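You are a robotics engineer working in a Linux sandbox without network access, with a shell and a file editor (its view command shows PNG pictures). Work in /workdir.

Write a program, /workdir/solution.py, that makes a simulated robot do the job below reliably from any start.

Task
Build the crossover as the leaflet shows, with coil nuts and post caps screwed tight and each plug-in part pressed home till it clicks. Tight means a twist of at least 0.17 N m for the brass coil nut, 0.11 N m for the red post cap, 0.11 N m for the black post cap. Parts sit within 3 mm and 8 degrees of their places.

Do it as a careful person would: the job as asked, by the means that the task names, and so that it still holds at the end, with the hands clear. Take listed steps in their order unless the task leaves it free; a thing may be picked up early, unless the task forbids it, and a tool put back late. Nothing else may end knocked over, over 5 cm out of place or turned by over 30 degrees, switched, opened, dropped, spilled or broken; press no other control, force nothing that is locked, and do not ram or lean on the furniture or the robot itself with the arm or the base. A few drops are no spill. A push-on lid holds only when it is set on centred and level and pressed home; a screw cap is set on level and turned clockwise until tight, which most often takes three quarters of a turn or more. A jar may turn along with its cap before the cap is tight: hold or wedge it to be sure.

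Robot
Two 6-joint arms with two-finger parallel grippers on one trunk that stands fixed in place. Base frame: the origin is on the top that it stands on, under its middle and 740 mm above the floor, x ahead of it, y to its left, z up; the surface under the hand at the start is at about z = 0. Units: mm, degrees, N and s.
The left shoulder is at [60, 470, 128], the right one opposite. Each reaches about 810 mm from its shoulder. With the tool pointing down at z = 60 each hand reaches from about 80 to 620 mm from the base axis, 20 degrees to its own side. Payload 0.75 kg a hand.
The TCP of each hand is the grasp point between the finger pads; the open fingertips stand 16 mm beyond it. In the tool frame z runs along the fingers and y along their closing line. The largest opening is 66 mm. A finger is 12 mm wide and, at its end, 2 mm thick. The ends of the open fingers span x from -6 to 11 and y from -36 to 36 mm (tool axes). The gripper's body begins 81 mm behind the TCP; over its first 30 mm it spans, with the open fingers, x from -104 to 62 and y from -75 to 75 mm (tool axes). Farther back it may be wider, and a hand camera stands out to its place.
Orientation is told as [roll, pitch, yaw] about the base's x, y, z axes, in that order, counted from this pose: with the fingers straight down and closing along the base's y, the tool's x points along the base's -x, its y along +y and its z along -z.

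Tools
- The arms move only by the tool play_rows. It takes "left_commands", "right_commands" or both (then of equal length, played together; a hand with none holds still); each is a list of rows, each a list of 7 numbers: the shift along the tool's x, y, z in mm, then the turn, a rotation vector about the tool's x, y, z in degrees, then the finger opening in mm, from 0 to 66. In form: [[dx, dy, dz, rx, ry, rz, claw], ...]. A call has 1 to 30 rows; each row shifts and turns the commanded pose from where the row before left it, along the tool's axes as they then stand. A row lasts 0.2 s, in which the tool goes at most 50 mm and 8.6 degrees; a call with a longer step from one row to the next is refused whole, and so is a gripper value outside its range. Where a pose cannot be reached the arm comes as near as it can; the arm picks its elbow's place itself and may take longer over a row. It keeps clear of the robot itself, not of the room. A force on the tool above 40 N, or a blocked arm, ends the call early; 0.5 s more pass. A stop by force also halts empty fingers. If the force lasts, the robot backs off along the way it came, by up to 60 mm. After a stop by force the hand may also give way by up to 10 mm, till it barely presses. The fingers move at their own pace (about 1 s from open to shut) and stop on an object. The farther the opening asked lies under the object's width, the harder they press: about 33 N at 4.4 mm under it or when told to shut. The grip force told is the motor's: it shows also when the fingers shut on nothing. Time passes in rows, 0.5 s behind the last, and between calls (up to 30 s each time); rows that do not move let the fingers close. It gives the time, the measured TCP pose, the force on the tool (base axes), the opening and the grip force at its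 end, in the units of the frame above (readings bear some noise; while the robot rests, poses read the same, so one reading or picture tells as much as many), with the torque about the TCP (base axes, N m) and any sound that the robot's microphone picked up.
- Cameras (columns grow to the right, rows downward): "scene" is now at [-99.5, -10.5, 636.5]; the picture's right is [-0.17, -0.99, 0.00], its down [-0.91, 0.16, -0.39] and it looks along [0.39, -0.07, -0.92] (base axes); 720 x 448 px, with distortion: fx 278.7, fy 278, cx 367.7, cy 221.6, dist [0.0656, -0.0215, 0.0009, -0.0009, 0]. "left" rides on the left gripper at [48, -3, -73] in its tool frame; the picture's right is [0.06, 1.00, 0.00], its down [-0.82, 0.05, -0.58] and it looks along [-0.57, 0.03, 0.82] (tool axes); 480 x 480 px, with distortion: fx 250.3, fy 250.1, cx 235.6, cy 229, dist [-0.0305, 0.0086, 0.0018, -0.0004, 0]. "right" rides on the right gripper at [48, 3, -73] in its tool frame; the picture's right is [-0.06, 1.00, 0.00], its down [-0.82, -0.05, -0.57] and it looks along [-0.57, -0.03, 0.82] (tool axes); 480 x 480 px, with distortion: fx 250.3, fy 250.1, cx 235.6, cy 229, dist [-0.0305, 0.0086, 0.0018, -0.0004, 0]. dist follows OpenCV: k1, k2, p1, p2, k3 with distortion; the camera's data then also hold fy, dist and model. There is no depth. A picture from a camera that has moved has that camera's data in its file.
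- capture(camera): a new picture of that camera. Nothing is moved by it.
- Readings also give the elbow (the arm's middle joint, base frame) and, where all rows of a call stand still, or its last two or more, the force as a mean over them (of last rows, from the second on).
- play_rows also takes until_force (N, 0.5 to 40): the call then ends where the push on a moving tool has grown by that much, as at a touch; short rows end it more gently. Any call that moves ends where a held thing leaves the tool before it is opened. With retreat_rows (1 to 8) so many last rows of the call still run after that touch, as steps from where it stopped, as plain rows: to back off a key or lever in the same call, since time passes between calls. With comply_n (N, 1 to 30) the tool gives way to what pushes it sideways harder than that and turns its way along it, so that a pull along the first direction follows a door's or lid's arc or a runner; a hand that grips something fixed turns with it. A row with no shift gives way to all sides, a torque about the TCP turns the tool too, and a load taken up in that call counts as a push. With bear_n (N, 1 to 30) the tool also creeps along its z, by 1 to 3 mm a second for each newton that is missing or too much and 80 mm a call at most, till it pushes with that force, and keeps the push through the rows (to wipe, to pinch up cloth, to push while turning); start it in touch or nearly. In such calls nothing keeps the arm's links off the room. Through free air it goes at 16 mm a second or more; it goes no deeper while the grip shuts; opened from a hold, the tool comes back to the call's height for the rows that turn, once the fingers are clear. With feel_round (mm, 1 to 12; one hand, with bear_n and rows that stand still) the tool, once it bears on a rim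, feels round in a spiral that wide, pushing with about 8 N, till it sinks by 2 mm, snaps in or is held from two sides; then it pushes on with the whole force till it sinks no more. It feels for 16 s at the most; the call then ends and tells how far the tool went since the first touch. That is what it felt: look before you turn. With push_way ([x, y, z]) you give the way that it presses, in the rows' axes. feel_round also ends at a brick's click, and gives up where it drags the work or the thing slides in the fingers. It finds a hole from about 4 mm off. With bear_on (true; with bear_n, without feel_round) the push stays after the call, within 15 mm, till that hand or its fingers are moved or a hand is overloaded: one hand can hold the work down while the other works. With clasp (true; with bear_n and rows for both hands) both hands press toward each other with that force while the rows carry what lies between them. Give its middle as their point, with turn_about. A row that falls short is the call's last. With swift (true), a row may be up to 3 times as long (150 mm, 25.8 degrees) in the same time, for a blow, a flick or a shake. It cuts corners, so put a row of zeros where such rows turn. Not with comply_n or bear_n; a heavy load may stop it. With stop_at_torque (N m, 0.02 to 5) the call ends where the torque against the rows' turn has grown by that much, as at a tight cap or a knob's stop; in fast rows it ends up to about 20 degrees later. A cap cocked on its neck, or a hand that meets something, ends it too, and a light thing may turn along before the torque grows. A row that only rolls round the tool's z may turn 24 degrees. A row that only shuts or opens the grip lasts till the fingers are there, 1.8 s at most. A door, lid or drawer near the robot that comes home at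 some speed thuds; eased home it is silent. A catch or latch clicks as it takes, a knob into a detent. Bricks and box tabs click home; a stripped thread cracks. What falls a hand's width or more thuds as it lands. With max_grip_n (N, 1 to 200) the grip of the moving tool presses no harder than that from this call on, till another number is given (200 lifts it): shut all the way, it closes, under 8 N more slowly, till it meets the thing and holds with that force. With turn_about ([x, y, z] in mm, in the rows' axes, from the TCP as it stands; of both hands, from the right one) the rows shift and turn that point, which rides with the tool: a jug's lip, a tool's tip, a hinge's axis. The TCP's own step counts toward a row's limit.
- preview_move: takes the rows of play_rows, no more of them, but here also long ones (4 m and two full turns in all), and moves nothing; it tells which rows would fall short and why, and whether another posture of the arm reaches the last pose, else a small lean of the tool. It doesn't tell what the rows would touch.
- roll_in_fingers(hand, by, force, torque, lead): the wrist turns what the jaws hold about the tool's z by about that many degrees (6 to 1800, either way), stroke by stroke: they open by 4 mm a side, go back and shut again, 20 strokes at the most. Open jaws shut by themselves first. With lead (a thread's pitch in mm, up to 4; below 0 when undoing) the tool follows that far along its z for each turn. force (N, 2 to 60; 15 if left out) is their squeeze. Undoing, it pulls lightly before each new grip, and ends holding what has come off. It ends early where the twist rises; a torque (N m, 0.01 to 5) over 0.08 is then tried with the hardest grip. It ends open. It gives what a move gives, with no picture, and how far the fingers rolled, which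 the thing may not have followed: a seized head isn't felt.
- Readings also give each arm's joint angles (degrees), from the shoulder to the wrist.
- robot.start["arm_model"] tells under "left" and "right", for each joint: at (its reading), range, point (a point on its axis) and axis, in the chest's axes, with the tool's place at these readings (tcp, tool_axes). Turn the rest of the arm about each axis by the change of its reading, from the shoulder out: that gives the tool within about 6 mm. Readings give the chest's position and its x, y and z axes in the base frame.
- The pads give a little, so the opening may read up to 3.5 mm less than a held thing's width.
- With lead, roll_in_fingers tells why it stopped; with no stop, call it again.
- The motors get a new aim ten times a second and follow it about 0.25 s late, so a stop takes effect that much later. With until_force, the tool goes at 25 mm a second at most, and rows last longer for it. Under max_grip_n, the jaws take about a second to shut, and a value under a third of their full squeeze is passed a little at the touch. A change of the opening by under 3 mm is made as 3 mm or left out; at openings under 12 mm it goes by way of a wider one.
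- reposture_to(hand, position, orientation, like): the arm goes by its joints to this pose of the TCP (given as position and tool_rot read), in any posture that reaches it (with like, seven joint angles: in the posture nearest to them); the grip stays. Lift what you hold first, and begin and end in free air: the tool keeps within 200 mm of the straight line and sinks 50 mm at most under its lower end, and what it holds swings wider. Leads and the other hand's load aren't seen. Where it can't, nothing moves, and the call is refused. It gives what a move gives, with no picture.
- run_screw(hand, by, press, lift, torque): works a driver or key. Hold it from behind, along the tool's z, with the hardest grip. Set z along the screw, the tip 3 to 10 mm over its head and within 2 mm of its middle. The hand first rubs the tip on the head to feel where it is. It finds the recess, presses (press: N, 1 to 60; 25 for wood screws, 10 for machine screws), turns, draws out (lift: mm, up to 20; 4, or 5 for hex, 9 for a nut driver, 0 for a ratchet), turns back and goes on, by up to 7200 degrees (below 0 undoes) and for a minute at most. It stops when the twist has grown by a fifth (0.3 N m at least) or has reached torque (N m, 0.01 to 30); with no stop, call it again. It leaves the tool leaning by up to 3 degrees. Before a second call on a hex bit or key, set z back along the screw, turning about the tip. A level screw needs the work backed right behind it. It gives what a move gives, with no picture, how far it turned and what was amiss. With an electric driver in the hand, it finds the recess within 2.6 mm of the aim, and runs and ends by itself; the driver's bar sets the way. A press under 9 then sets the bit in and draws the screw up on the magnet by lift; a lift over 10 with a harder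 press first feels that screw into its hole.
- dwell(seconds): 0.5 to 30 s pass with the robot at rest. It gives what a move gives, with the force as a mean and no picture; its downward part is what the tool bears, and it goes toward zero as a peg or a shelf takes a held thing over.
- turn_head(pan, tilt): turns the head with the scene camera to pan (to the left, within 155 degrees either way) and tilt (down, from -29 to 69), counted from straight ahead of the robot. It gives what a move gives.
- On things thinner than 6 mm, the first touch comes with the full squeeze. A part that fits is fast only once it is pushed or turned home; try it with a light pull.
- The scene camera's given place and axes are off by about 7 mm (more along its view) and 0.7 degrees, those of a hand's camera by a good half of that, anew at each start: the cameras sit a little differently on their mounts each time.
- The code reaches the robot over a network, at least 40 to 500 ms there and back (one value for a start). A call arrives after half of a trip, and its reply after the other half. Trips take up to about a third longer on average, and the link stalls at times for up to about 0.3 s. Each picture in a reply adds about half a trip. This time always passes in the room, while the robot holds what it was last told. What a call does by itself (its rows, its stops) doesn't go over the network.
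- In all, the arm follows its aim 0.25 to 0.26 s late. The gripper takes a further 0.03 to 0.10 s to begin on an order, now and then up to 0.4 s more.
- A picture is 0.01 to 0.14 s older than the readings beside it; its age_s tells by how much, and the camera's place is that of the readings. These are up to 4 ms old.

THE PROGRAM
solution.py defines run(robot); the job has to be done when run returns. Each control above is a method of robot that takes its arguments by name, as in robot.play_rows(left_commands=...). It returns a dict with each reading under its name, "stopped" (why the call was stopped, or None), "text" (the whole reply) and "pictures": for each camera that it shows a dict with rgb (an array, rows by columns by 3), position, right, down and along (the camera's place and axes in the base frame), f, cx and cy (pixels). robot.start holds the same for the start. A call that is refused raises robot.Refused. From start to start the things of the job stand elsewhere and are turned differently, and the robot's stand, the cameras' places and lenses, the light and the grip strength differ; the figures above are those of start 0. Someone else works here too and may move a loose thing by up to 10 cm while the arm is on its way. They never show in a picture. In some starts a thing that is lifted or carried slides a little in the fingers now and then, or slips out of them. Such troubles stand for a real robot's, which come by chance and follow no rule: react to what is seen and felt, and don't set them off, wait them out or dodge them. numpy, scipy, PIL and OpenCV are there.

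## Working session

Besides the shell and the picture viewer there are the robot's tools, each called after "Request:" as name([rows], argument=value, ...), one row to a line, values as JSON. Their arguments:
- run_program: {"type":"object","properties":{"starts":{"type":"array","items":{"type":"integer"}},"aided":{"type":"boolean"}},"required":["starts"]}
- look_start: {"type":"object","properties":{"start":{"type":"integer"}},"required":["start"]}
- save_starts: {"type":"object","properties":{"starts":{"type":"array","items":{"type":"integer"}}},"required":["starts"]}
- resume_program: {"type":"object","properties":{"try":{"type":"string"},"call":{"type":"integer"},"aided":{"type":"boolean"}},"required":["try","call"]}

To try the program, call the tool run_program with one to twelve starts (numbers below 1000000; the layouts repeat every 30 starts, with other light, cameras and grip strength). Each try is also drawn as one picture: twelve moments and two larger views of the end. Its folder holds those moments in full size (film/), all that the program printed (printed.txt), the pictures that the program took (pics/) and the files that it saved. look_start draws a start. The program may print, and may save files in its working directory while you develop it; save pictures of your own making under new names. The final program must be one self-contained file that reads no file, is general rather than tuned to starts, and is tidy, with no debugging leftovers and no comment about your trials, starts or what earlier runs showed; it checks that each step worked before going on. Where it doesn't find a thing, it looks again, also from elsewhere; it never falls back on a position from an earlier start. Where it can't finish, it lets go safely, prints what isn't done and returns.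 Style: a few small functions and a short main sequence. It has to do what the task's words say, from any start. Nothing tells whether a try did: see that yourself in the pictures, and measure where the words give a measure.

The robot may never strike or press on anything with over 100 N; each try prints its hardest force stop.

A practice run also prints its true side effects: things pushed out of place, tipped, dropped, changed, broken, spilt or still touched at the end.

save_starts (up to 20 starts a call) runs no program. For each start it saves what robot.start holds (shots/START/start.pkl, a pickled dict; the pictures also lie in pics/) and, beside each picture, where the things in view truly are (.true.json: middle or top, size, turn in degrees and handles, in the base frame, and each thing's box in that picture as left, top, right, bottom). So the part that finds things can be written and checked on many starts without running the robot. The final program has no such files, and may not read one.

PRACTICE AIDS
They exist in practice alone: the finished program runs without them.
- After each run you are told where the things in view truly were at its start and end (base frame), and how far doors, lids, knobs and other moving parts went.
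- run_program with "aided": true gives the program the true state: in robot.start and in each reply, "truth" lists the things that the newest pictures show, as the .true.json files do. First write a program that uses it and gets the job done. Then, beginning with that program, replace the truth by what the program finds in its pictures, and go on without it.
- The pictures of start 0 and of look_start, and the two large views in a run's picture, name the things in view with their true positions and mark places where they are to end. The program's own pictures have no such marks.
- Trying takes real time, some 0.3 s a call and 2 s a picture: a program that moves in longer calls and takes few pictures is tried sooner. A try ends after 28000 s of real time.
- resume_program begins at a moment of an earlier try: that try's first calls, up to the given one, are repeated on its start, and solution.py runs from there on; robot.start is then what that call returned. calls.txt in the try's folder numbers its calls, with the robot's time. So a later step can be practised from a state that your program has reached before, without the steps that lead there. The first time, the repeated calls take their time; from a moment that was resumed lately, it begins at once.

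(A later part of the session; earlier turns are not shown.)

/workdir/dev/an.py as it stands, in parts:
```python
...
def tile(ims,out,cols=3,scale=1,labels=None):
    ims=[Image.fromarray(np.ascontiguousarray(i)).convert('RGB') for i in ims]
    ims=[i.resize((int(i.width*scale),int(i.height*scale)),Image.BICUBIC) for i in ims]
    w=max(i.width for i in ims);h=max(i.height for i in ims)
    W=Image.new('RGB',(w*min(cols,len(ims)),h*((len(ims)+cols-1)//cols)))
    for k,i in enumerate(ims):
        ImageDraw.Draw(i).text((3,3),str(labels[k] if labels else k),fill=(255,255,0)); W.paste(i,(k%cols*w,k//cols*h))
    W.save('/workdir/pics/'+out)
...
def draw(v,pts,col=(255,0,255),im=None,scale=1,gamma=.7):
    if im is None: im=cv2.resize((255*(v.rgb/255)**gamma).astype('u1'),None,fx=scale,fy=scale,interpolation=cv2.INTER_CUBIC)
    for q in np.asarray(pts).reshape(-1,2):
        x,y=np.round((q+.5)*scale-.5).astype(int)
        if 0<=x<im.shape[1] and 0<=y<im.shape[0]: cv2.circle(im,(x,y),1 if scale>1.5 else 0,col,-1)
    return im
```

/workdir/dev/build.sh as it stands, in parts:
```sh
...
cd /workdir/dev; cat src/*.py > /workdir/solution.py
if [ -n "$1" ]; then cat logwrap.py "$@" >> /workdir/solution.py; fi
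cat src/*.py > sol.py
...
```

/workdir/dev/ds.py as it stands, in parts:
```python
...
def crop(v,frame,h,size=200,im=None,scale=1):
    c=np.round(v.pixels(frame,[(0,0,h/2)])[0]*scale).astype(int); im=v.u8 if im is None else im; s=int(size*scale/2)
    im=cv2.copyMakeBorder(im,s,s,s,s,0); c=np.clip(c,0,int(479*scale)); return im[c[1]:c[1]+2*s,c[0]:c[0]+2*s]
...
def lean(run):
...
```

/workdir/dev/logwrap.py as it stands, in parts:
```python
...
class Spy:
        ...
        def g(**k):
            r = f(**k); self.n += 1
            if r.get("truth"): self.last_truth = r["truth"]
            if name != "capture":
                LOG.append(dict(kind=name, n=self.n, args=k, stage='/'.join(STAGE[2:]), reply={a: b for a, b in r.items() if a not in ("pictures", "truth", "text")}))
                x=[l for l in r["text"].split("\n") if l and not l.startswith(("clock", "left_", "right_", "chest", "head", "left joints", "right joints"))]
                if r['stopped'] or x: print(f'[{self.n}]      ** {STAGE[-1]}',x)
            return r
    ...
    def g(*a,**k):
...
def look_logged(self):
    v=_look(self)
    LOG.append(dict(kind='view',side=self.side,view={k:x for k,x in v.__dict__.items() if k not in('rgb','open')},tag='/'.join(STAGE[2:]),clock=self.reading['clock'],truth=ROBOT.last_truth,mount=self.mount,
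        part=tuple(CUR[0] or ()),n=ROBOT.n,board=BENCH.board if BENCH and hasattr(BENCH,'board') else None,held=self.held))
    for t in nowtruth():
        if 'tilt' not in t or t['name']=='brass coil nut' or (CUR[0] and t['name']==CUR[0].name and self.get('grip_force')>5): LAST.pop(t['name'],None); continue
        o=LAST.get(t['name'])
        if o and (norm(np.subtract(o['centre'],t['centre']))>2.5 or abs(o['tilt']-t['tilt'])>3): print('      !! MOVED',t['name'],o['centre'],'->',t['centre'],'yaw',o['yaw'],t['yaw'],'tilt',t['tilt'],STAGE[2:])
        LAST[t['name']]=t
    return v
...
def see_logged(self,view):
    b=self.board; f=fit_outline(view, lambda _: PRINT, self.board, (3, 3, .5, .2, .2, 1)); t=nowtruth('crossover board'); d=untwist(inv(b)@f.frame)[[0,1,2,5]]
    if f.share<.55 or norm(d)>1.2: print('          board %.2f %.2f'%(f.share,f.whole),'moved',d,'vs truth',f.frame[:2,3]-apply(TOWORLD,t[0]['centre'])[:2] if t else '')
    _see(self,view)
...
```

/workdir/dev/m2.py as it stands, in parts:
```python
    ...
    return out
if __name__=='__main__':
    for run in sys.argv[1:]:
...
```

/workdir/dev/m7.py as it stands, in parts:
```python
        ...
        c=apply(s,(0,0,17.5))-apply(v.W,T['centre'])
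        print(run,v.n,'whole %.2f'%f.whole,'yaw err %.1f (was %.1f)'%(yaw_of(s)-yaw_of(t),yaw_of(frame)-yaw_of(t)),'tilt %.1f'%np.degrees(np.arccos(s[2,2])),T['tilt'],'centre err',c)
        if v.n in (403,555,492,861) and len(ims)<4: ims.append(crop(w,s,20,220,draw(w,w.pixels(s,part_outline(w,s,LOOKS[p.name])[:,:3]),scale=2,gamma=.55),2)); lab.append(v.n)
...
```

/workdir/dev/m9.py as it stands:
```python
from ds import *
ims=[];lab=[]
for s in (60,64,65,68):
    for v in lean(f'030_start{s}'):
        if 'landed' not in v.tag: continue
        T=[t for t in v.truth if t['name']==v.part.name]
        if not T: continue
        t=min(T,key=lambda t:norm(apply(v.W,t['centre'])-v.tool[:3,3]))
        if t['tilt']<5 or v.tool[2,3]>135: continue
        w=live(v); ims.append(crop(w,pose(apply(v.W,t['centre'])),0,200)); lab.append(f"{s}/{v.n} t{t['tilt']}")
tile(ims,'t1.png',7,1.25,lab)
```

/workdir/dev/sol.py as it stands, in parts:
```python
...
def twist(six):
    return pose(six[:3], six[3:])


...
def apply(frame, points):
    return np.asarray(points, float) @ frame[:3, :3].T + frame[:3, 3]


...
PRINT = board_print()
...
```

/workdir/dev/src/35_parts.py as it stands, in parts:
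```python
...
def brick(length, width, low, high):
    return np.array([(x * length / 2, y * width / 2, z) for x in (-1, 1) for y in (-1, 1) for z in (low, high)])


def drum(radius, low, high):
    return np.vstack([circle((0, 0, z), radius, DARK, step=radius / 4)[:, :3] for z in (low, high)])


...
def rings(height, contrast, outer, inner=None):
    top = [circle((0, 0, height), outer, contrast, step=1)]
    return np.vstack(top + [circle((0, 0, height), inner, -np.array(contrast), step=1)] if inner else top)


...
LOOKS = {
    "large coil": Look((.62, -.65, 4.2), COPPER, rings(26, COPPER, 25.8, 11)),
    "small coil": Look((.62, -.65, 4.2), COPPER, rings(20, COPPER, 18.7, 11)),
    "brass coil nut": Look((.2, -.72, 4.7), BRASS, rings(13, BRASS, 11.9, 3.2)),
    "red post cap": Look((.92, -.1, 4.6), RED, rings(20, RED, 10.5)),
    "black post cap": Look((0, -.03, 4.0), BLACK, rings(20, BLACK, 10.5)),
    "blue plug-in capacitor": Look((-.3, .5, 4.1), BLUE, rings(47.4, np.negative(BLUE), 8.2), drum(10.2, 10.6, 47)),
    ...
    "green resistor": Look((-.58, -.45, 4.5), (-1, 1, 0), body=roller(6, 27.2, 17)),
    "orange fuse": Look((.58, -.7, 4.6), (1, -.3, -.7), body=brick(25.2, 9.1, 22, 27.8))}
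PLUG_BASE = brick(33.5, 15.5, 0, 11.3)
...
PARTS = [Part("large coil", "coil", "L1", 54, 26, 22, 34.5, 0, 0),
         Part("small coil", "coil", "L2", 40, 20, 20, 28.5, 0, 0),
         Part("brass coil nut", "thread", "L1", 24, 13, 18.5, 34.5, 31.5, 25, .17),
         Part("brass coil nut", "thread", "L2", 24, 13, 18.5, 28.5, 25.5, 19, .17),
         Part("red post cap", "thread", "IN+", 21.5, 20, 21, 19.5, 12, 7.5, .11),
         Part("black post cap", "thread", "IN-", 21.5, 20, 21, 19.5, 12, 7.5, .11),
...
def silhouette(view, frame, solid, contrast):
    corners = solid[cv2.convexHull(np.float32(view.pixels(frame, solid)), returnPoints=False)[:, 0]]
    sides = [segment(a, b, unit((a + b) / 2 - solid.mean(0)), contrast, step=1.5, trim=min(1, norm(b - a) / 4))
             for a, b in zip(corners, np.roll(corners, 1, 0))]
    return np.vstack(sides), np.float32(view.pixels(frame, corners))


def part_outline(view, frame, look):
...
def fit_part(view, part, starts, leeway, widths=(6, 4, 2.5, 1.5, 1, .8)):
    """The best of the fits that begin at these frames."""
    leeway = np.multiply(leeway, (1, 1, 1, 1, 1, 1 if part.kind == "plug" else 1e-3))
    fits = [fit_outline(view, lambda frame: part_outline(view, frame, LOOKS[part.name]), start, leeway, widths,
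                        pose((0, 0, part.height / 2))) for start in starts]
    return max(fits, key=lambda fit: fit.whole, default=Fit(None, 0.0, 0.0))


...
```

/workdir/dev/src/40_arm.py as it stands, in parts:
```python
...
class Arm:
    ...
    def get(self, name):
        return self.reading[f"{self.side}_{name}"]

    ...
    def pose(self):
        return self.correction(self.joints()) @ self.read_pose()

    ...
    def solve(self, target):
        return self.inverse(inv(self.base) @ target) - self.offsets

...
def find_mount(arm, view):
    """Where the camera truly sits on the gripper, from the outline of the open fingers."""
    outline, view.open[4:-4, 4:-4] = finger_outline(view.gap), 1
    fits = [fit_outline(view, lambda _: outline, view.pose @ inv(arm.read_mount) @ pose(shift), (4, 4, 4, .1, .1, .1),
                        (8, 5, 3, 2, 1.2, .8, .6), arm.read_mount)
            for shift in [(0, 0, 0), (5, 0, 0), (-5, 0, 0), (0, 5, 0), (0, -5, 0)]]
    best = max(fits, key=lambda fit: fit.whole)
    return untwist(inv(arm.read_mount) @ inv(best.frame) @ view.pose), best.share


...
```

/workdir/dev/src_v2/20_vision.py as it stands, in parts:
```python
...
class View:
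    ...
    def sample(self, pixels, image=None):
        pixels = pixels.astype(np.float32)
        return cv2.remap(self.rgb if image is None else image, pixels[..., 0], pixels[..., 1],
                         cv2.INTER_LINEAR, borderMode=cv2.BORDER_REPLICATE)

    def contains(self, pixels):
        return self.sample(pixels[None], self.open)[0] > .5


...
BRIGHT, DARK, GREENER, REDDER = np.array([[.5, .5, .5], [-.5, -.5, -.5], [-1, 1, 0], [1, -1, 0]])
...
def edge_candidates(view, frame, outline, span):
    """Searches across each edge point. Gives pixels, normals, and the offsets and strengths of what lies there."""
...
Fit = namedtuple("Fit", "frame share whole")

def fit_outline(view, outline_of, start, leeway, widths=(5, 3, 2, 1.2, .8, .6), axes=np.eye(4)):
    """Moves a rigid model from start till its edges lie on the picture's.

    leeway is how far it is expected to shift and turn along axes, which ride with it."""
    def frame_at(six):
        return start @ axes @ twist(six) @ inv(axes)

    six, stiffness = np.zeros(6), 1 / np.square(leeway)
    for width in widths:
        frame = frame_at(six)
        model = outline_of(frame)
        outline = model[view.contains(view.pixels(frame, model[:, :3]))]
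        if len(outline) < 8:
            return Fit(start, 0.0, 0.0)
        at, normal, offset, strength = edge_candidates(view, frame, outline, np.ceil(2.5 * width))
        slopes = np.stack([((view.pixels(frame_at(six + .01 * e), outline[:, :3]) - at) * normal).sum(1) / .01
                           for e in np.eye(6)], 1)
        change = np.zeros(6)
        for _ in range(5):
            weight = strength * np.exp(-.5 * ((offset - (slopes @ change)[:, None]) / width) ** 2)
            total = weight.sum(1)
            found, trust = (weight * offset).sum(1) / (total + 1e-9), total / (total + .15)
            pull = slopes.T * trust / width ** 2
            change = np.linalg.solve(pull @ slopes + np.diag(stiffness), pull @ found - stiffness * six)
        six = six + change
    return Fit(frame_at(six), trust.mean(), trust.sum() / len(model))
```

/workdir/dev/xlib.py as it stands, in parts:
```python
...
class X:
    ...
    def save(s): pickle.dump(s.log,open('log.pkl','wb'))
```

View /workdir/pics/t1.png

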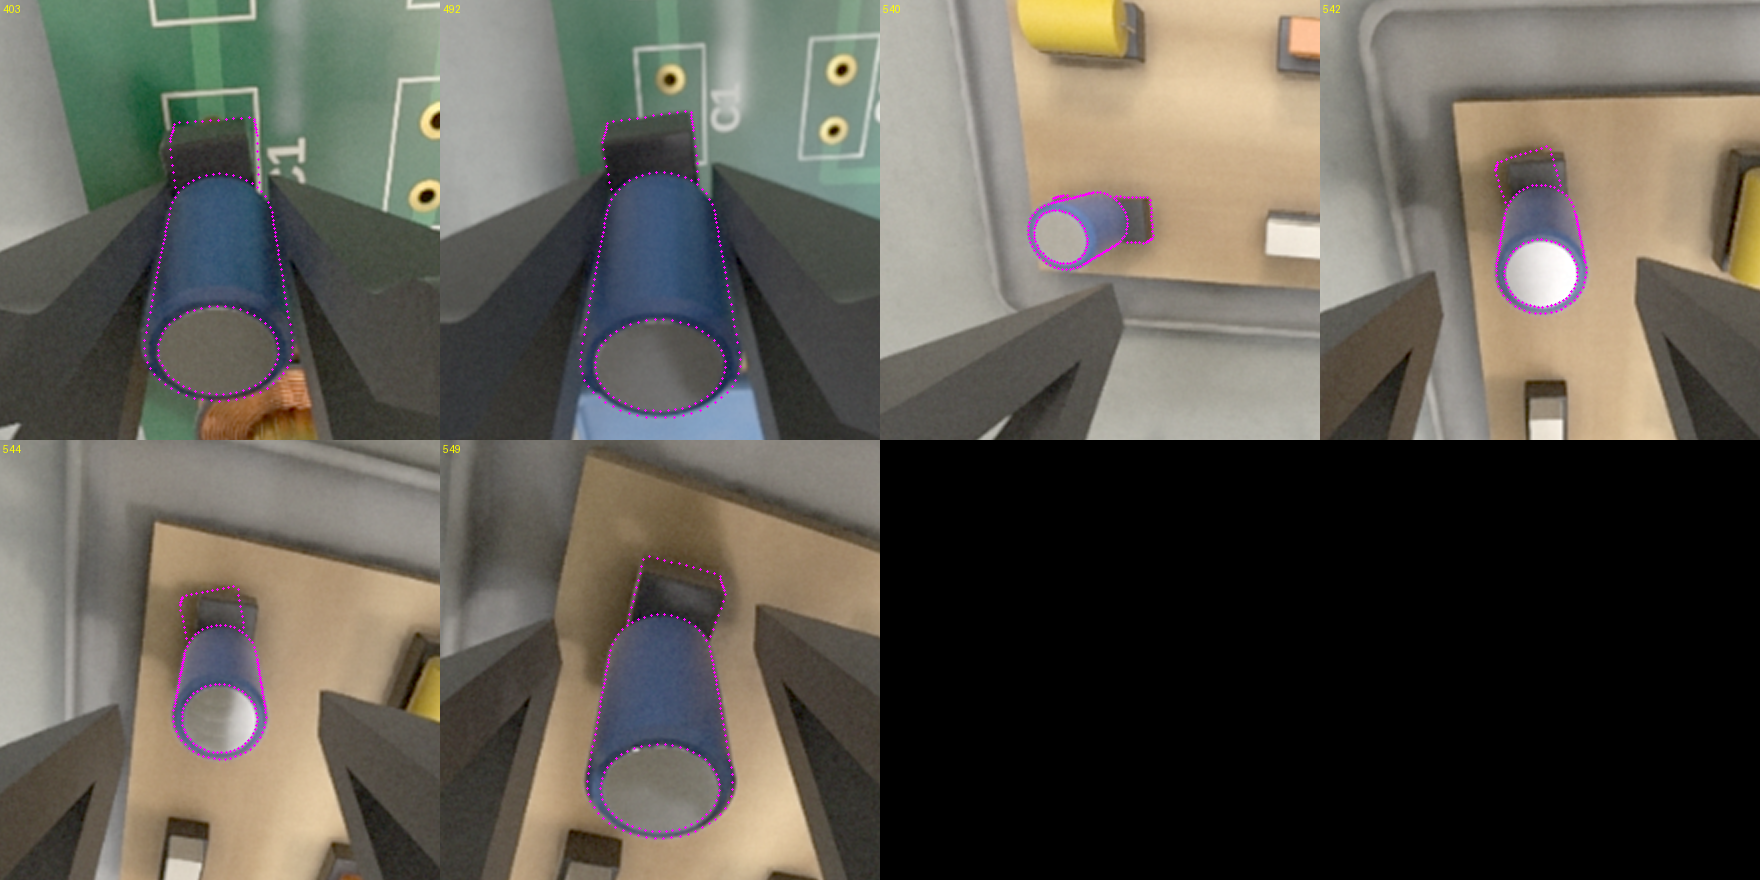

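```bash
cd /workdir/dev; sed -i "s|if 'landed' not in v.tag: continue|if v.tag or v.part is None or v.gap<60: continue|" m9.py; python3 m9.py && echo ok
```

```text
ok
```

View /workdir/pics/t1.png

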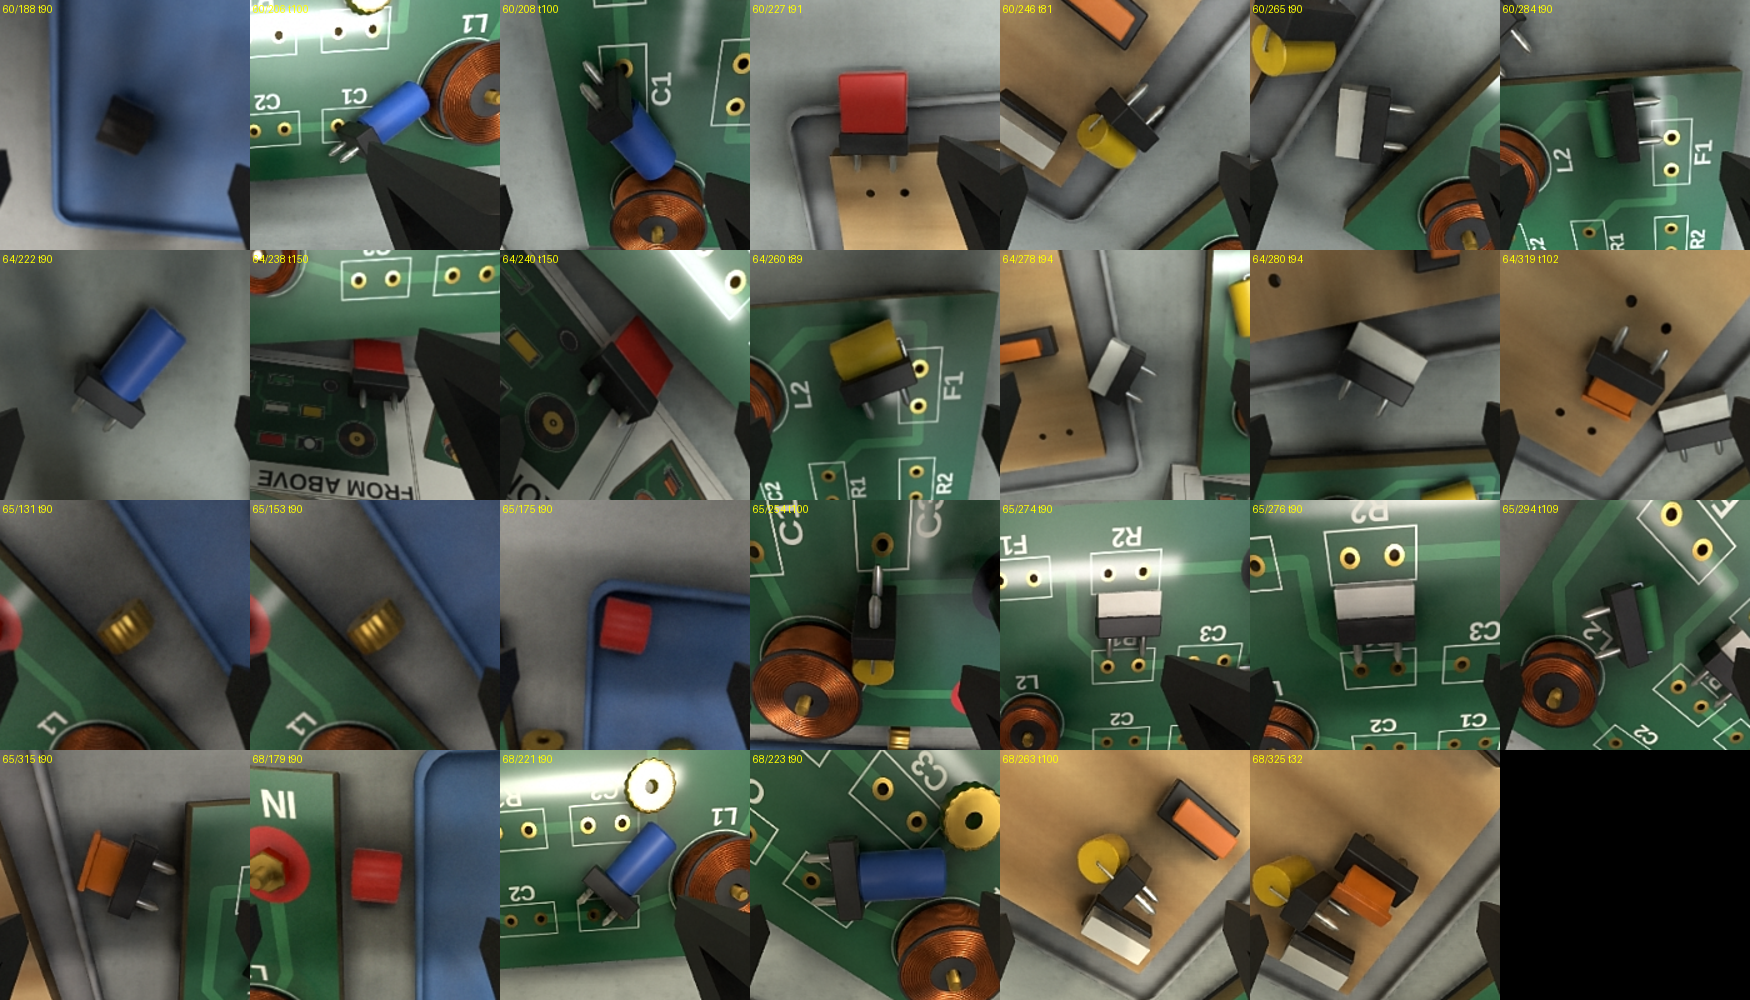

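```bash
cd /workdir; ls runs/030_start60/film | head -20; python3 -c "
from PIL import Image
import glob
F=sorted(glob.glob('runs/030_start60/film/*.png')); print([Image.open(f).size for f in F[:3]])
ims=[Image.open(F[i]).convert('RGB') for i in (3,8)]
W=Image.new('RGB',(sum(i.width for i in ims),ims[0].height)); x=0
for i in ims: W.paste(i,(x,0)); x+=i.width
W.save('pics/t1.png')"
```

```text
00_0s.png
01_42s.png
02_68s.png
03_108s.png
04_155s.png
05_216s.png
06_259s.png
07_350s.png
08_441s.png
09_516s.png
10_555s.png
11_606s.png
[(640, 400), (640, 400), (640, 400)]
```

View /workdir/pics/t1.png

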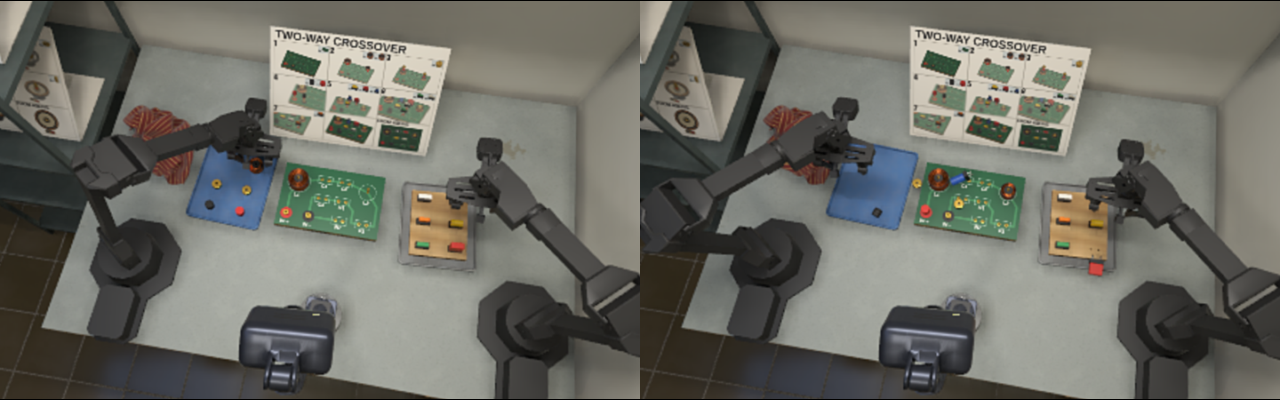

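```bash
cd /workdir/dev; cp -r src src_v3; python3 - <<'E'
def sub(f,a,b):
    s=open('src/'+f).read(); assert s.count(a)==1,(f,a,s.count(a)); open('src/'+f,'w').write(s.replace(a,b))
s=open('src/20_vision.py').read()
a=s.index('def fit_outline(')
s=s[:a]+'''def fit_outline(views, outline_of, start, leeway, widths=(5, 3, 2, 1.2, .8, .6), axes=np.eye(4)):
    """Moves a rigid model from start till its edges lie on those of the pictures.

    leeway is how far it is expected to shift and turn along axes, which ride with it."""
    def frame_at(six):
        return start @ axes @ twist(six) @ inv(axes)

    six, stiffness = np.zeros(6), 1 / np.square(leeway)
    for width in widths:
        frame, moved, matches, count = frame_at(six), [frame_at(six + .01 * e) for e in np.eye(6)], [], 0
        for view in views:
            outline = outline_of(view, frame)
            count += len(outline)
            outline = outline[view.contains(view.pixels(frame, outline[:, :3]))]
            if len(outline) < 8:
                return Fit(start, 0.0, 0.0)
            at, normal, offset, strength = edge_candidates(view, frame, outline, np.ceil(2.5 * width))
            slopes = [((view.pixels(other, outline[:, :3]) - at) * normal).sum(1) / .01 for other in moved]
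            matches.append((offset, strength, np.transpose(slopes)))
        offset, strength, slopes = map(np.vstack, zip(*matches))
        change = np.zeros(6)
        for _ in range(5):
            weight = strength * np.exp(-.5 * ((offset - (slopes @ change)[:, None]) / width) ** 2)
            total = weight.sum(1)
            found, trust = (weight * offset).sum(1) / (total + 1e-9), total / (total + .15)
            pull = slopes.T * trust / width ** 2
            change = np.linalg.solve(pull @ slopes + np.diag(stiffness), pull @ found - stiffness * six)
        six = six + change
    return Fit(frame_at(six), trust.mean(), trust.sum() / count)


'''
open('src/20_vision.py','w').write(s)
sub('35_parts.py','fit_outline(view, lambda frame: part_outline(view, frame, LOOKS[part.name]), start, leeway, widths,','fit_outline([view], lambda view, frame: part_outline(view, frame, LOOKS[part.name]), start, leeway, widths,')
sub('40_arm.py','fit_outline(view, lambda _: outline,','fit_outline([view], lambda *_: outline,')
s=open('src/50_setup.py').read().replace('fit_outline(view, lambda _: PRINT','fit_outline([view], lambda *_: PRINT'); open('src/50_setup.py','w').write(s)
s=open('logwrap.py').read().replace('fit_outline(view, lambda _: PRINT','fit_outline([view], lambda *_: PRINT'); open('logwrap.py','w').write(s)
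E
./build.sh xnone.py; cat > n1.py <<'E'
from ds import *
import time,sys
BODY={'large coil':drum(26.5,0,26),'small coil':drum(19.5,0,20),'brass coil nut':drum(12,0,13),'red post cap':drum(10.6,0,20),'black post cap':drum(10.6,0,20),
      'orange fuse':np.vstack([brick(25.2,9.1,22,27.8),brick(21,6,11,22)])}
def inside(cover,pix): return np.array([cv2.pointPolygonTest(cover,tuple(at),True)>-1.5 for at in pix])
def outline(view,frame,part):
    look=LOOKS[part.name]; eye=(inv(frame)@view.pose)[2,3]
    body,cb=silhouette(view,frame,BODY.get(part.name,look.body),look.contrast)
    R=look.rings if eye>part.height else look.rings[:0]
    if part.kind!='plug':
        if eye<0: R=look.rings*(1,1,0,*[1]*10)
        return np.vstack([R,body])
    base,cs=silhouette(view,frame,PLUG_BASE,DARK)
    if eye>11: base=base[~inside(cb,view.pixels(frame,base[:,:3]))]
    else: body=body[~inside(cs,view.pixels(frame,body[:,:3]))]
    return np.vstack([R,body,base])
def blobmap(view,part,grid):
    pixels=view.pixels(np.eye(4),grid); look=LOOKS[part.name]; level=np.log(view.sample(pixels,cv2.GaussianBlur(view.rgb,(0,0),1))+12)
    colour=level@np.array([(1,-1,0),(0,-1,1),(1/3,1/3,1/3)]).T; op=view.sample(pixels,view.open)
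    like=np.exp(-.5*norm((colour-look.colour)/(.25,.25,.8),axis=-1)**2)*op
    like,rich,around=(cv2.GaussianBlur(image,(0,0),part.width/narrow) for image,narrow in [(like,7),(level@look.contrast,7),(level@look.contrast,2.5)])
    return like*(rich-around),op
def vote(views,part,near,reach):
    steps=np.arange(-reach,reach+1,2.); x,y=np.meshgrid(near[0]+steps,near[1]+steps); H=np.arange(6,60,4.); S=[]
    for h in H:
        m=[blobmap(v,part,np.stack([x,y,0*x+h],-1)) for v in views]
        S.append(sum(np.sqrt(np.maximum(a,0)) for a,b in m)/(sum(b for a,b in m)+1))
    S=np.array(S); s=S.max(0); z=H[S.argmax(0)]
    peaks=(s==cv2.dilate(s,np.ones((11,11))))&(s>.05)
    return [(x[peaks][i],y[peaks][i],z[peaks][i],s[peaks][i]) for i in np.argsort(-s[peaks])[:6]]
def hyps(part,place):
    mid=BODY.get(part.name,LOOKS[part.name].body); mid=(0,0,(mid[:,2].min()+mid[:,2].max())/2)
    out=[]
    for tilt in (0,45,90,135,180):
        for yaw in (range(0,360,30) if tilt%180 else [0]):
            for spin in ([0] if part.kind!='plug' else (0,45,90,135) if tilt%180 else range(0,180,30)):
                out.append(pose(place,(0,0,yaw))@pose(turn=(tilt,0,0))@pose(turn=(0,0,spin))@pose(np.negative(mid)))
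    return out
def general(views,part,place):
    ax=pose((0,0,part.height/2)); lw=(6,6,6,15,15,15 if part.kind=='plug' else .01); of=lambda v,f:outline(v,f,part)
    F=sorted((fit_outline(views,of,s,lw,(7,4,2.5),ax) for s in hyps(part,place)),key=lambda f:-f.whole)[:12]
    return sorted((fit_outline(views,of,f.frame,lw,(3,2,1.5,1.2,1),ax) for f in F),key=lambda f:-f.whole)
if __name__=='__main__':
  ims=[];lab=[]
  for s in map(int,sys.argv[1:]):
    V=lean(f'030_start{s}')
    for part in PARTS[2:]:
        L=[v for v in V if v.part==part and not v.tag and v.gap>60]
        T=[t for v in L for t in v.truth if t['name']==part.name and t['tilt']>5]
        if not T: continue
        t=T[0]; c=apply(L[0].W,t['centre'])
        # later look-outs that see it too
        M=[v for v in V if v.n>L[-1].n and v.tag=='' or v.tag=='search' and v.n>L[-1].n]
        M=[v for v in M if any(x['name']==part.name and norm(np.subtract(x['centre'],t['centre']))<1.5 and x['yaw']==t['yaw'] for x in v.truth)]
        W=[w for w in map(live,L+M) if w.contains(w.pixels(np.eye(4),c+np.array([(0,0,0),(12,0,0),(-12,0,0),(0,12,0),(0,-12,0)]))).all()]
        W=sorted(W,key=lambda w:norm(w.pose[:3,3]-c))[:2]
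        if not W: continue
        t0=time.time(); C=vote(W,part,c,60); F=general(W,part,C[0][:3]) if C else None
        if not C: print(s,part.name,'no blob'); continue
        f=F[0]; zc=(part.height-(12 if part.kind=='plug' else 0))/2
        other=[g.whole for g in F if abs(g.frame[:3,2]@f.frame[:3,2])<.9 or part.kind=='plug' and (abs(g.frame[:3,0]@f.frame[:3,0])<.9 or g.frame[:3,2]@f.frame[:3,2]<0)]
        print(s,part.name.ljust(22),len(W),'blob',np.array(C[0][:3])-c,'%.2f'%C[0][3],'whole %.2f other %.2f'%(f.whole,max(other,default=0)),'centre err',apply(f.frame,(0,0,zc))-c,'tilt %.0f'%np.degrees(np.arccos(f.frame[2,2])),t['tilt'],'%.1fs'%(time.time()-t0))
        w=W[0]; ims.append(crop(w,f.frame,part.height/2,120,draw(w,w.pixels(f.frame,outline(w,f.frame,part)[:,:3]),scale=2,gamma=.6),2)); lab.append(f'{s} {f.whole:.2f}')
  tile(ims,f't{sys.argv[1]}.png',7,1,lab)
E
(python3 n1.py 60 64 > o1.txt 2>&1 & python3 n1.py 65 68 > o2.txt 2>&1; wait); cat o1.txt o2.txt; python3 -c "
from PIL import Image
a,b=Image.open('../pics/t60.png'),Image.open('../pics/t65.png'); W=Image.new('RGB',(max(a.width,b.width),a.height+b.height)); W.paste(a,(0,0)); W.paste(b,(0,a.height)); W.save('../pics/t1.png')"
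```

```text
60 black post cap         2 blob [ 2.  0. -1.] 0.49 whole 0.69 other 0.67 centre err [0.59 2.12 2.69] tilt 121 90 1.2s
60 blue plug-in capacitor 2 blob [-10.  16.   0.] 0.43 whole 0.79 other 0.61 centre err [-0.84 -2.15  1.47] tilt 100 100 4.5s
60 red capacitor          2 blob [-14.  -2.  13.] 0.41 whole 0.82 other 0.65 centre err [ 0.46 -0.76  0.46] tilt 98 91 2.9s
60 yellow capacitor       2 blob [12. -8.  6.] 0.36 whole 0.77 other 0.71 centre err [ 1.16  0.39 -2.78] tilt 79 81 4.0s
60 white resistor         2 blob [  4. -14.  -2.] 0.41 whole 0.79 other 0.67 centre err [ 0.9  -0.32 -0.94] tilt 89 90 2.7s
60 green resistor         2 blob [60. 44. 24.] 0.29 whole 0.36 other 0.35 centre err [55.51 30.   26.73] tilt 101 90 3.5s
64 blue plug-in capacitor 2 blob [-4. -6.  4.] 0.39 whole 0.83 other 0.76 centre err [0.36 1.09 0.06] tilt 93 90 4.2s
64 red capacitor          2 blob [-12.   4.   5.] 0.34 whole 0.79 other 0.68 centre err [ 0.97  1.   -1.74] tilt 150 150 2.8s
64 yellow capacitor       2 blob [  0. -12.   0.] 0.35 whole 0.81 other 0.78 centre err [-0.28 -0.15  1.48] tilt 88 89 3.8s
64 white resistor         2 blob [-60.  52.  37.] 0.51 whole 0.46 other 0.43 centre err [-49.36  56.85  30.57] tilt 71 94 2.3s
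64 orange fuse            2 blob [ 20.  12. -22.] 0.36 whole 0.81 other 0.75 centre err [ 1.05  0.49 -3.37] tilt 102 102 2.6s
65 brass coil nut         2 blob [ 2. -2. -6.] 0.33 whole 0.62 other 0.59 centre err [ 11.05 -11.98 -45.7 ] tilt 52 90 1.2s
65 brass coil nut         2 blob [ 2. -2. -2.] 0.35 whole 0.62 other 0.59 centre err [ 4.88 -2.88 -3.67] tilt 51 90 1.2s
65 red post cap           2 blob [ 2.  0. -9.] 0.45 whole 0.70 other 0.67 centre err [ 0.61 -0.26  1.02] tilt 96 90 1.2s
65 yellow capacitor       1 blob [  4.  44. -29.] 0.24 whole 0.83 other 0.82 centre err [  5.49  48.92 -58.43] tilt 60 100 2.1s
65 white resistor         2 blob [-10.  -4. -12.] 0.40 whole 0.81 other 0.78 centre err [1.06 0.68 0.98] tilt 101 90 2.7s
65 green resistor         2 blob [-42.  60.  19.] 0.43 whole 0.45 other 0.41 centre err [-41.24  49.8   14.26] tilt 53 109 3.3s
65 orange fuse            2 blob [60. 60. 42.] 0.43 whole 0.66 other 0.62 centre err [90.39 56.65 30.67] tilt 133 90 2.3s
68 red post cap           2 blob [ 2.  0. -4.] 0.44 whole 0.64 other 0.00 centre err [0.21 0.62 0.34] tilt 13 90 1.1s
68 blue plug-in capacitor 2 blob [-12.  10.   6.] 0.43 whole 0.77 other 0.76 centre err [ 0.65 -0.18  0.35] tilt 94 90 4.4s
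68 yellow capacitor       2 blob [ -2. -14.  10.] 0.33 whole 0.80 other 0.77 centre err [ 1.55  0.17 -0.7 ] tilt 99 100 3.9s
68 orange fuse            1 blob [ 6. -2. 22.] 0.25 whole 0.83 other 0.74 centre err [ 0.43  0.04 -0.34] tilt 27 32 1.4s
```

```bash
cd /workdir; ls dev dev/src; wc -l dev/src/*
```

```text
dev:
an.py
b1.py
b2.pkl
b2.py
b3.py
b4.py
b5.py
b6.py
b7.py
b8.pkl
b8.py
build.sh
c1.py
cache.py
chain_027_start15.pkl
chain_027_start4.pkl
chain_027_start8.pkl
chain_027_start9.pkl
chain_028_start33.pkl
chain_028_start35.pkl
chain_028_start38.pkl
chain_028_start4.pkl
chain_028_start45.pkl
chain_028_start52.pkl
data_025_start3.pkl
data_026_start12.pkl
data_026_start19.pkl
data_026_start22.pkl
data_026_start4.pkl
data_026_start5.pkl
data_026_start8.pkl
ds.py
e2.py
e3.py
e4.py
e5.py
e6.py
f1.py
f2.py
f3.pkl
f3.py
j1.py
j2.py
k1.py
k10.pkl
k10.py
k11.py
k12.py
k2.py
k3.py
k4.py
k5.pkl
k5.py
k6.py
k7.py
k8.py
k9.py
lint.py
logwrap.py
m1.py
m2.py
m3.py
m4.py
m5.py
m6.py
m7.py
m8.py
m9.py
mont.py
n1.py
o1.txt
o2.txt
old
p1.py
q1.py
r1.py
r2.py
sol.py
src
src_v1
src_v2
src_v3
t1.py
t2.py
t3.py
v1.py
xcommon.py
xdrop.py
xlib.py
xnone.py

dev/src:
10_geometry.py
20_vision.py
30_board.py
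35_parts.py
40_arm.py
50_setup.py
60_handling.py
70_main.py
   63 dev/src/10_geometry.py
  123 dev/src/20_vision.py
   51 dev/src/30_board.py
  113 dev/src/35_parts.py
  209 dev/src/40_arm.py
  111 dev/src/50_setup.py
  249 dev/src/60_handling.py
   71 dev/src/70_main.py
  990 total
```

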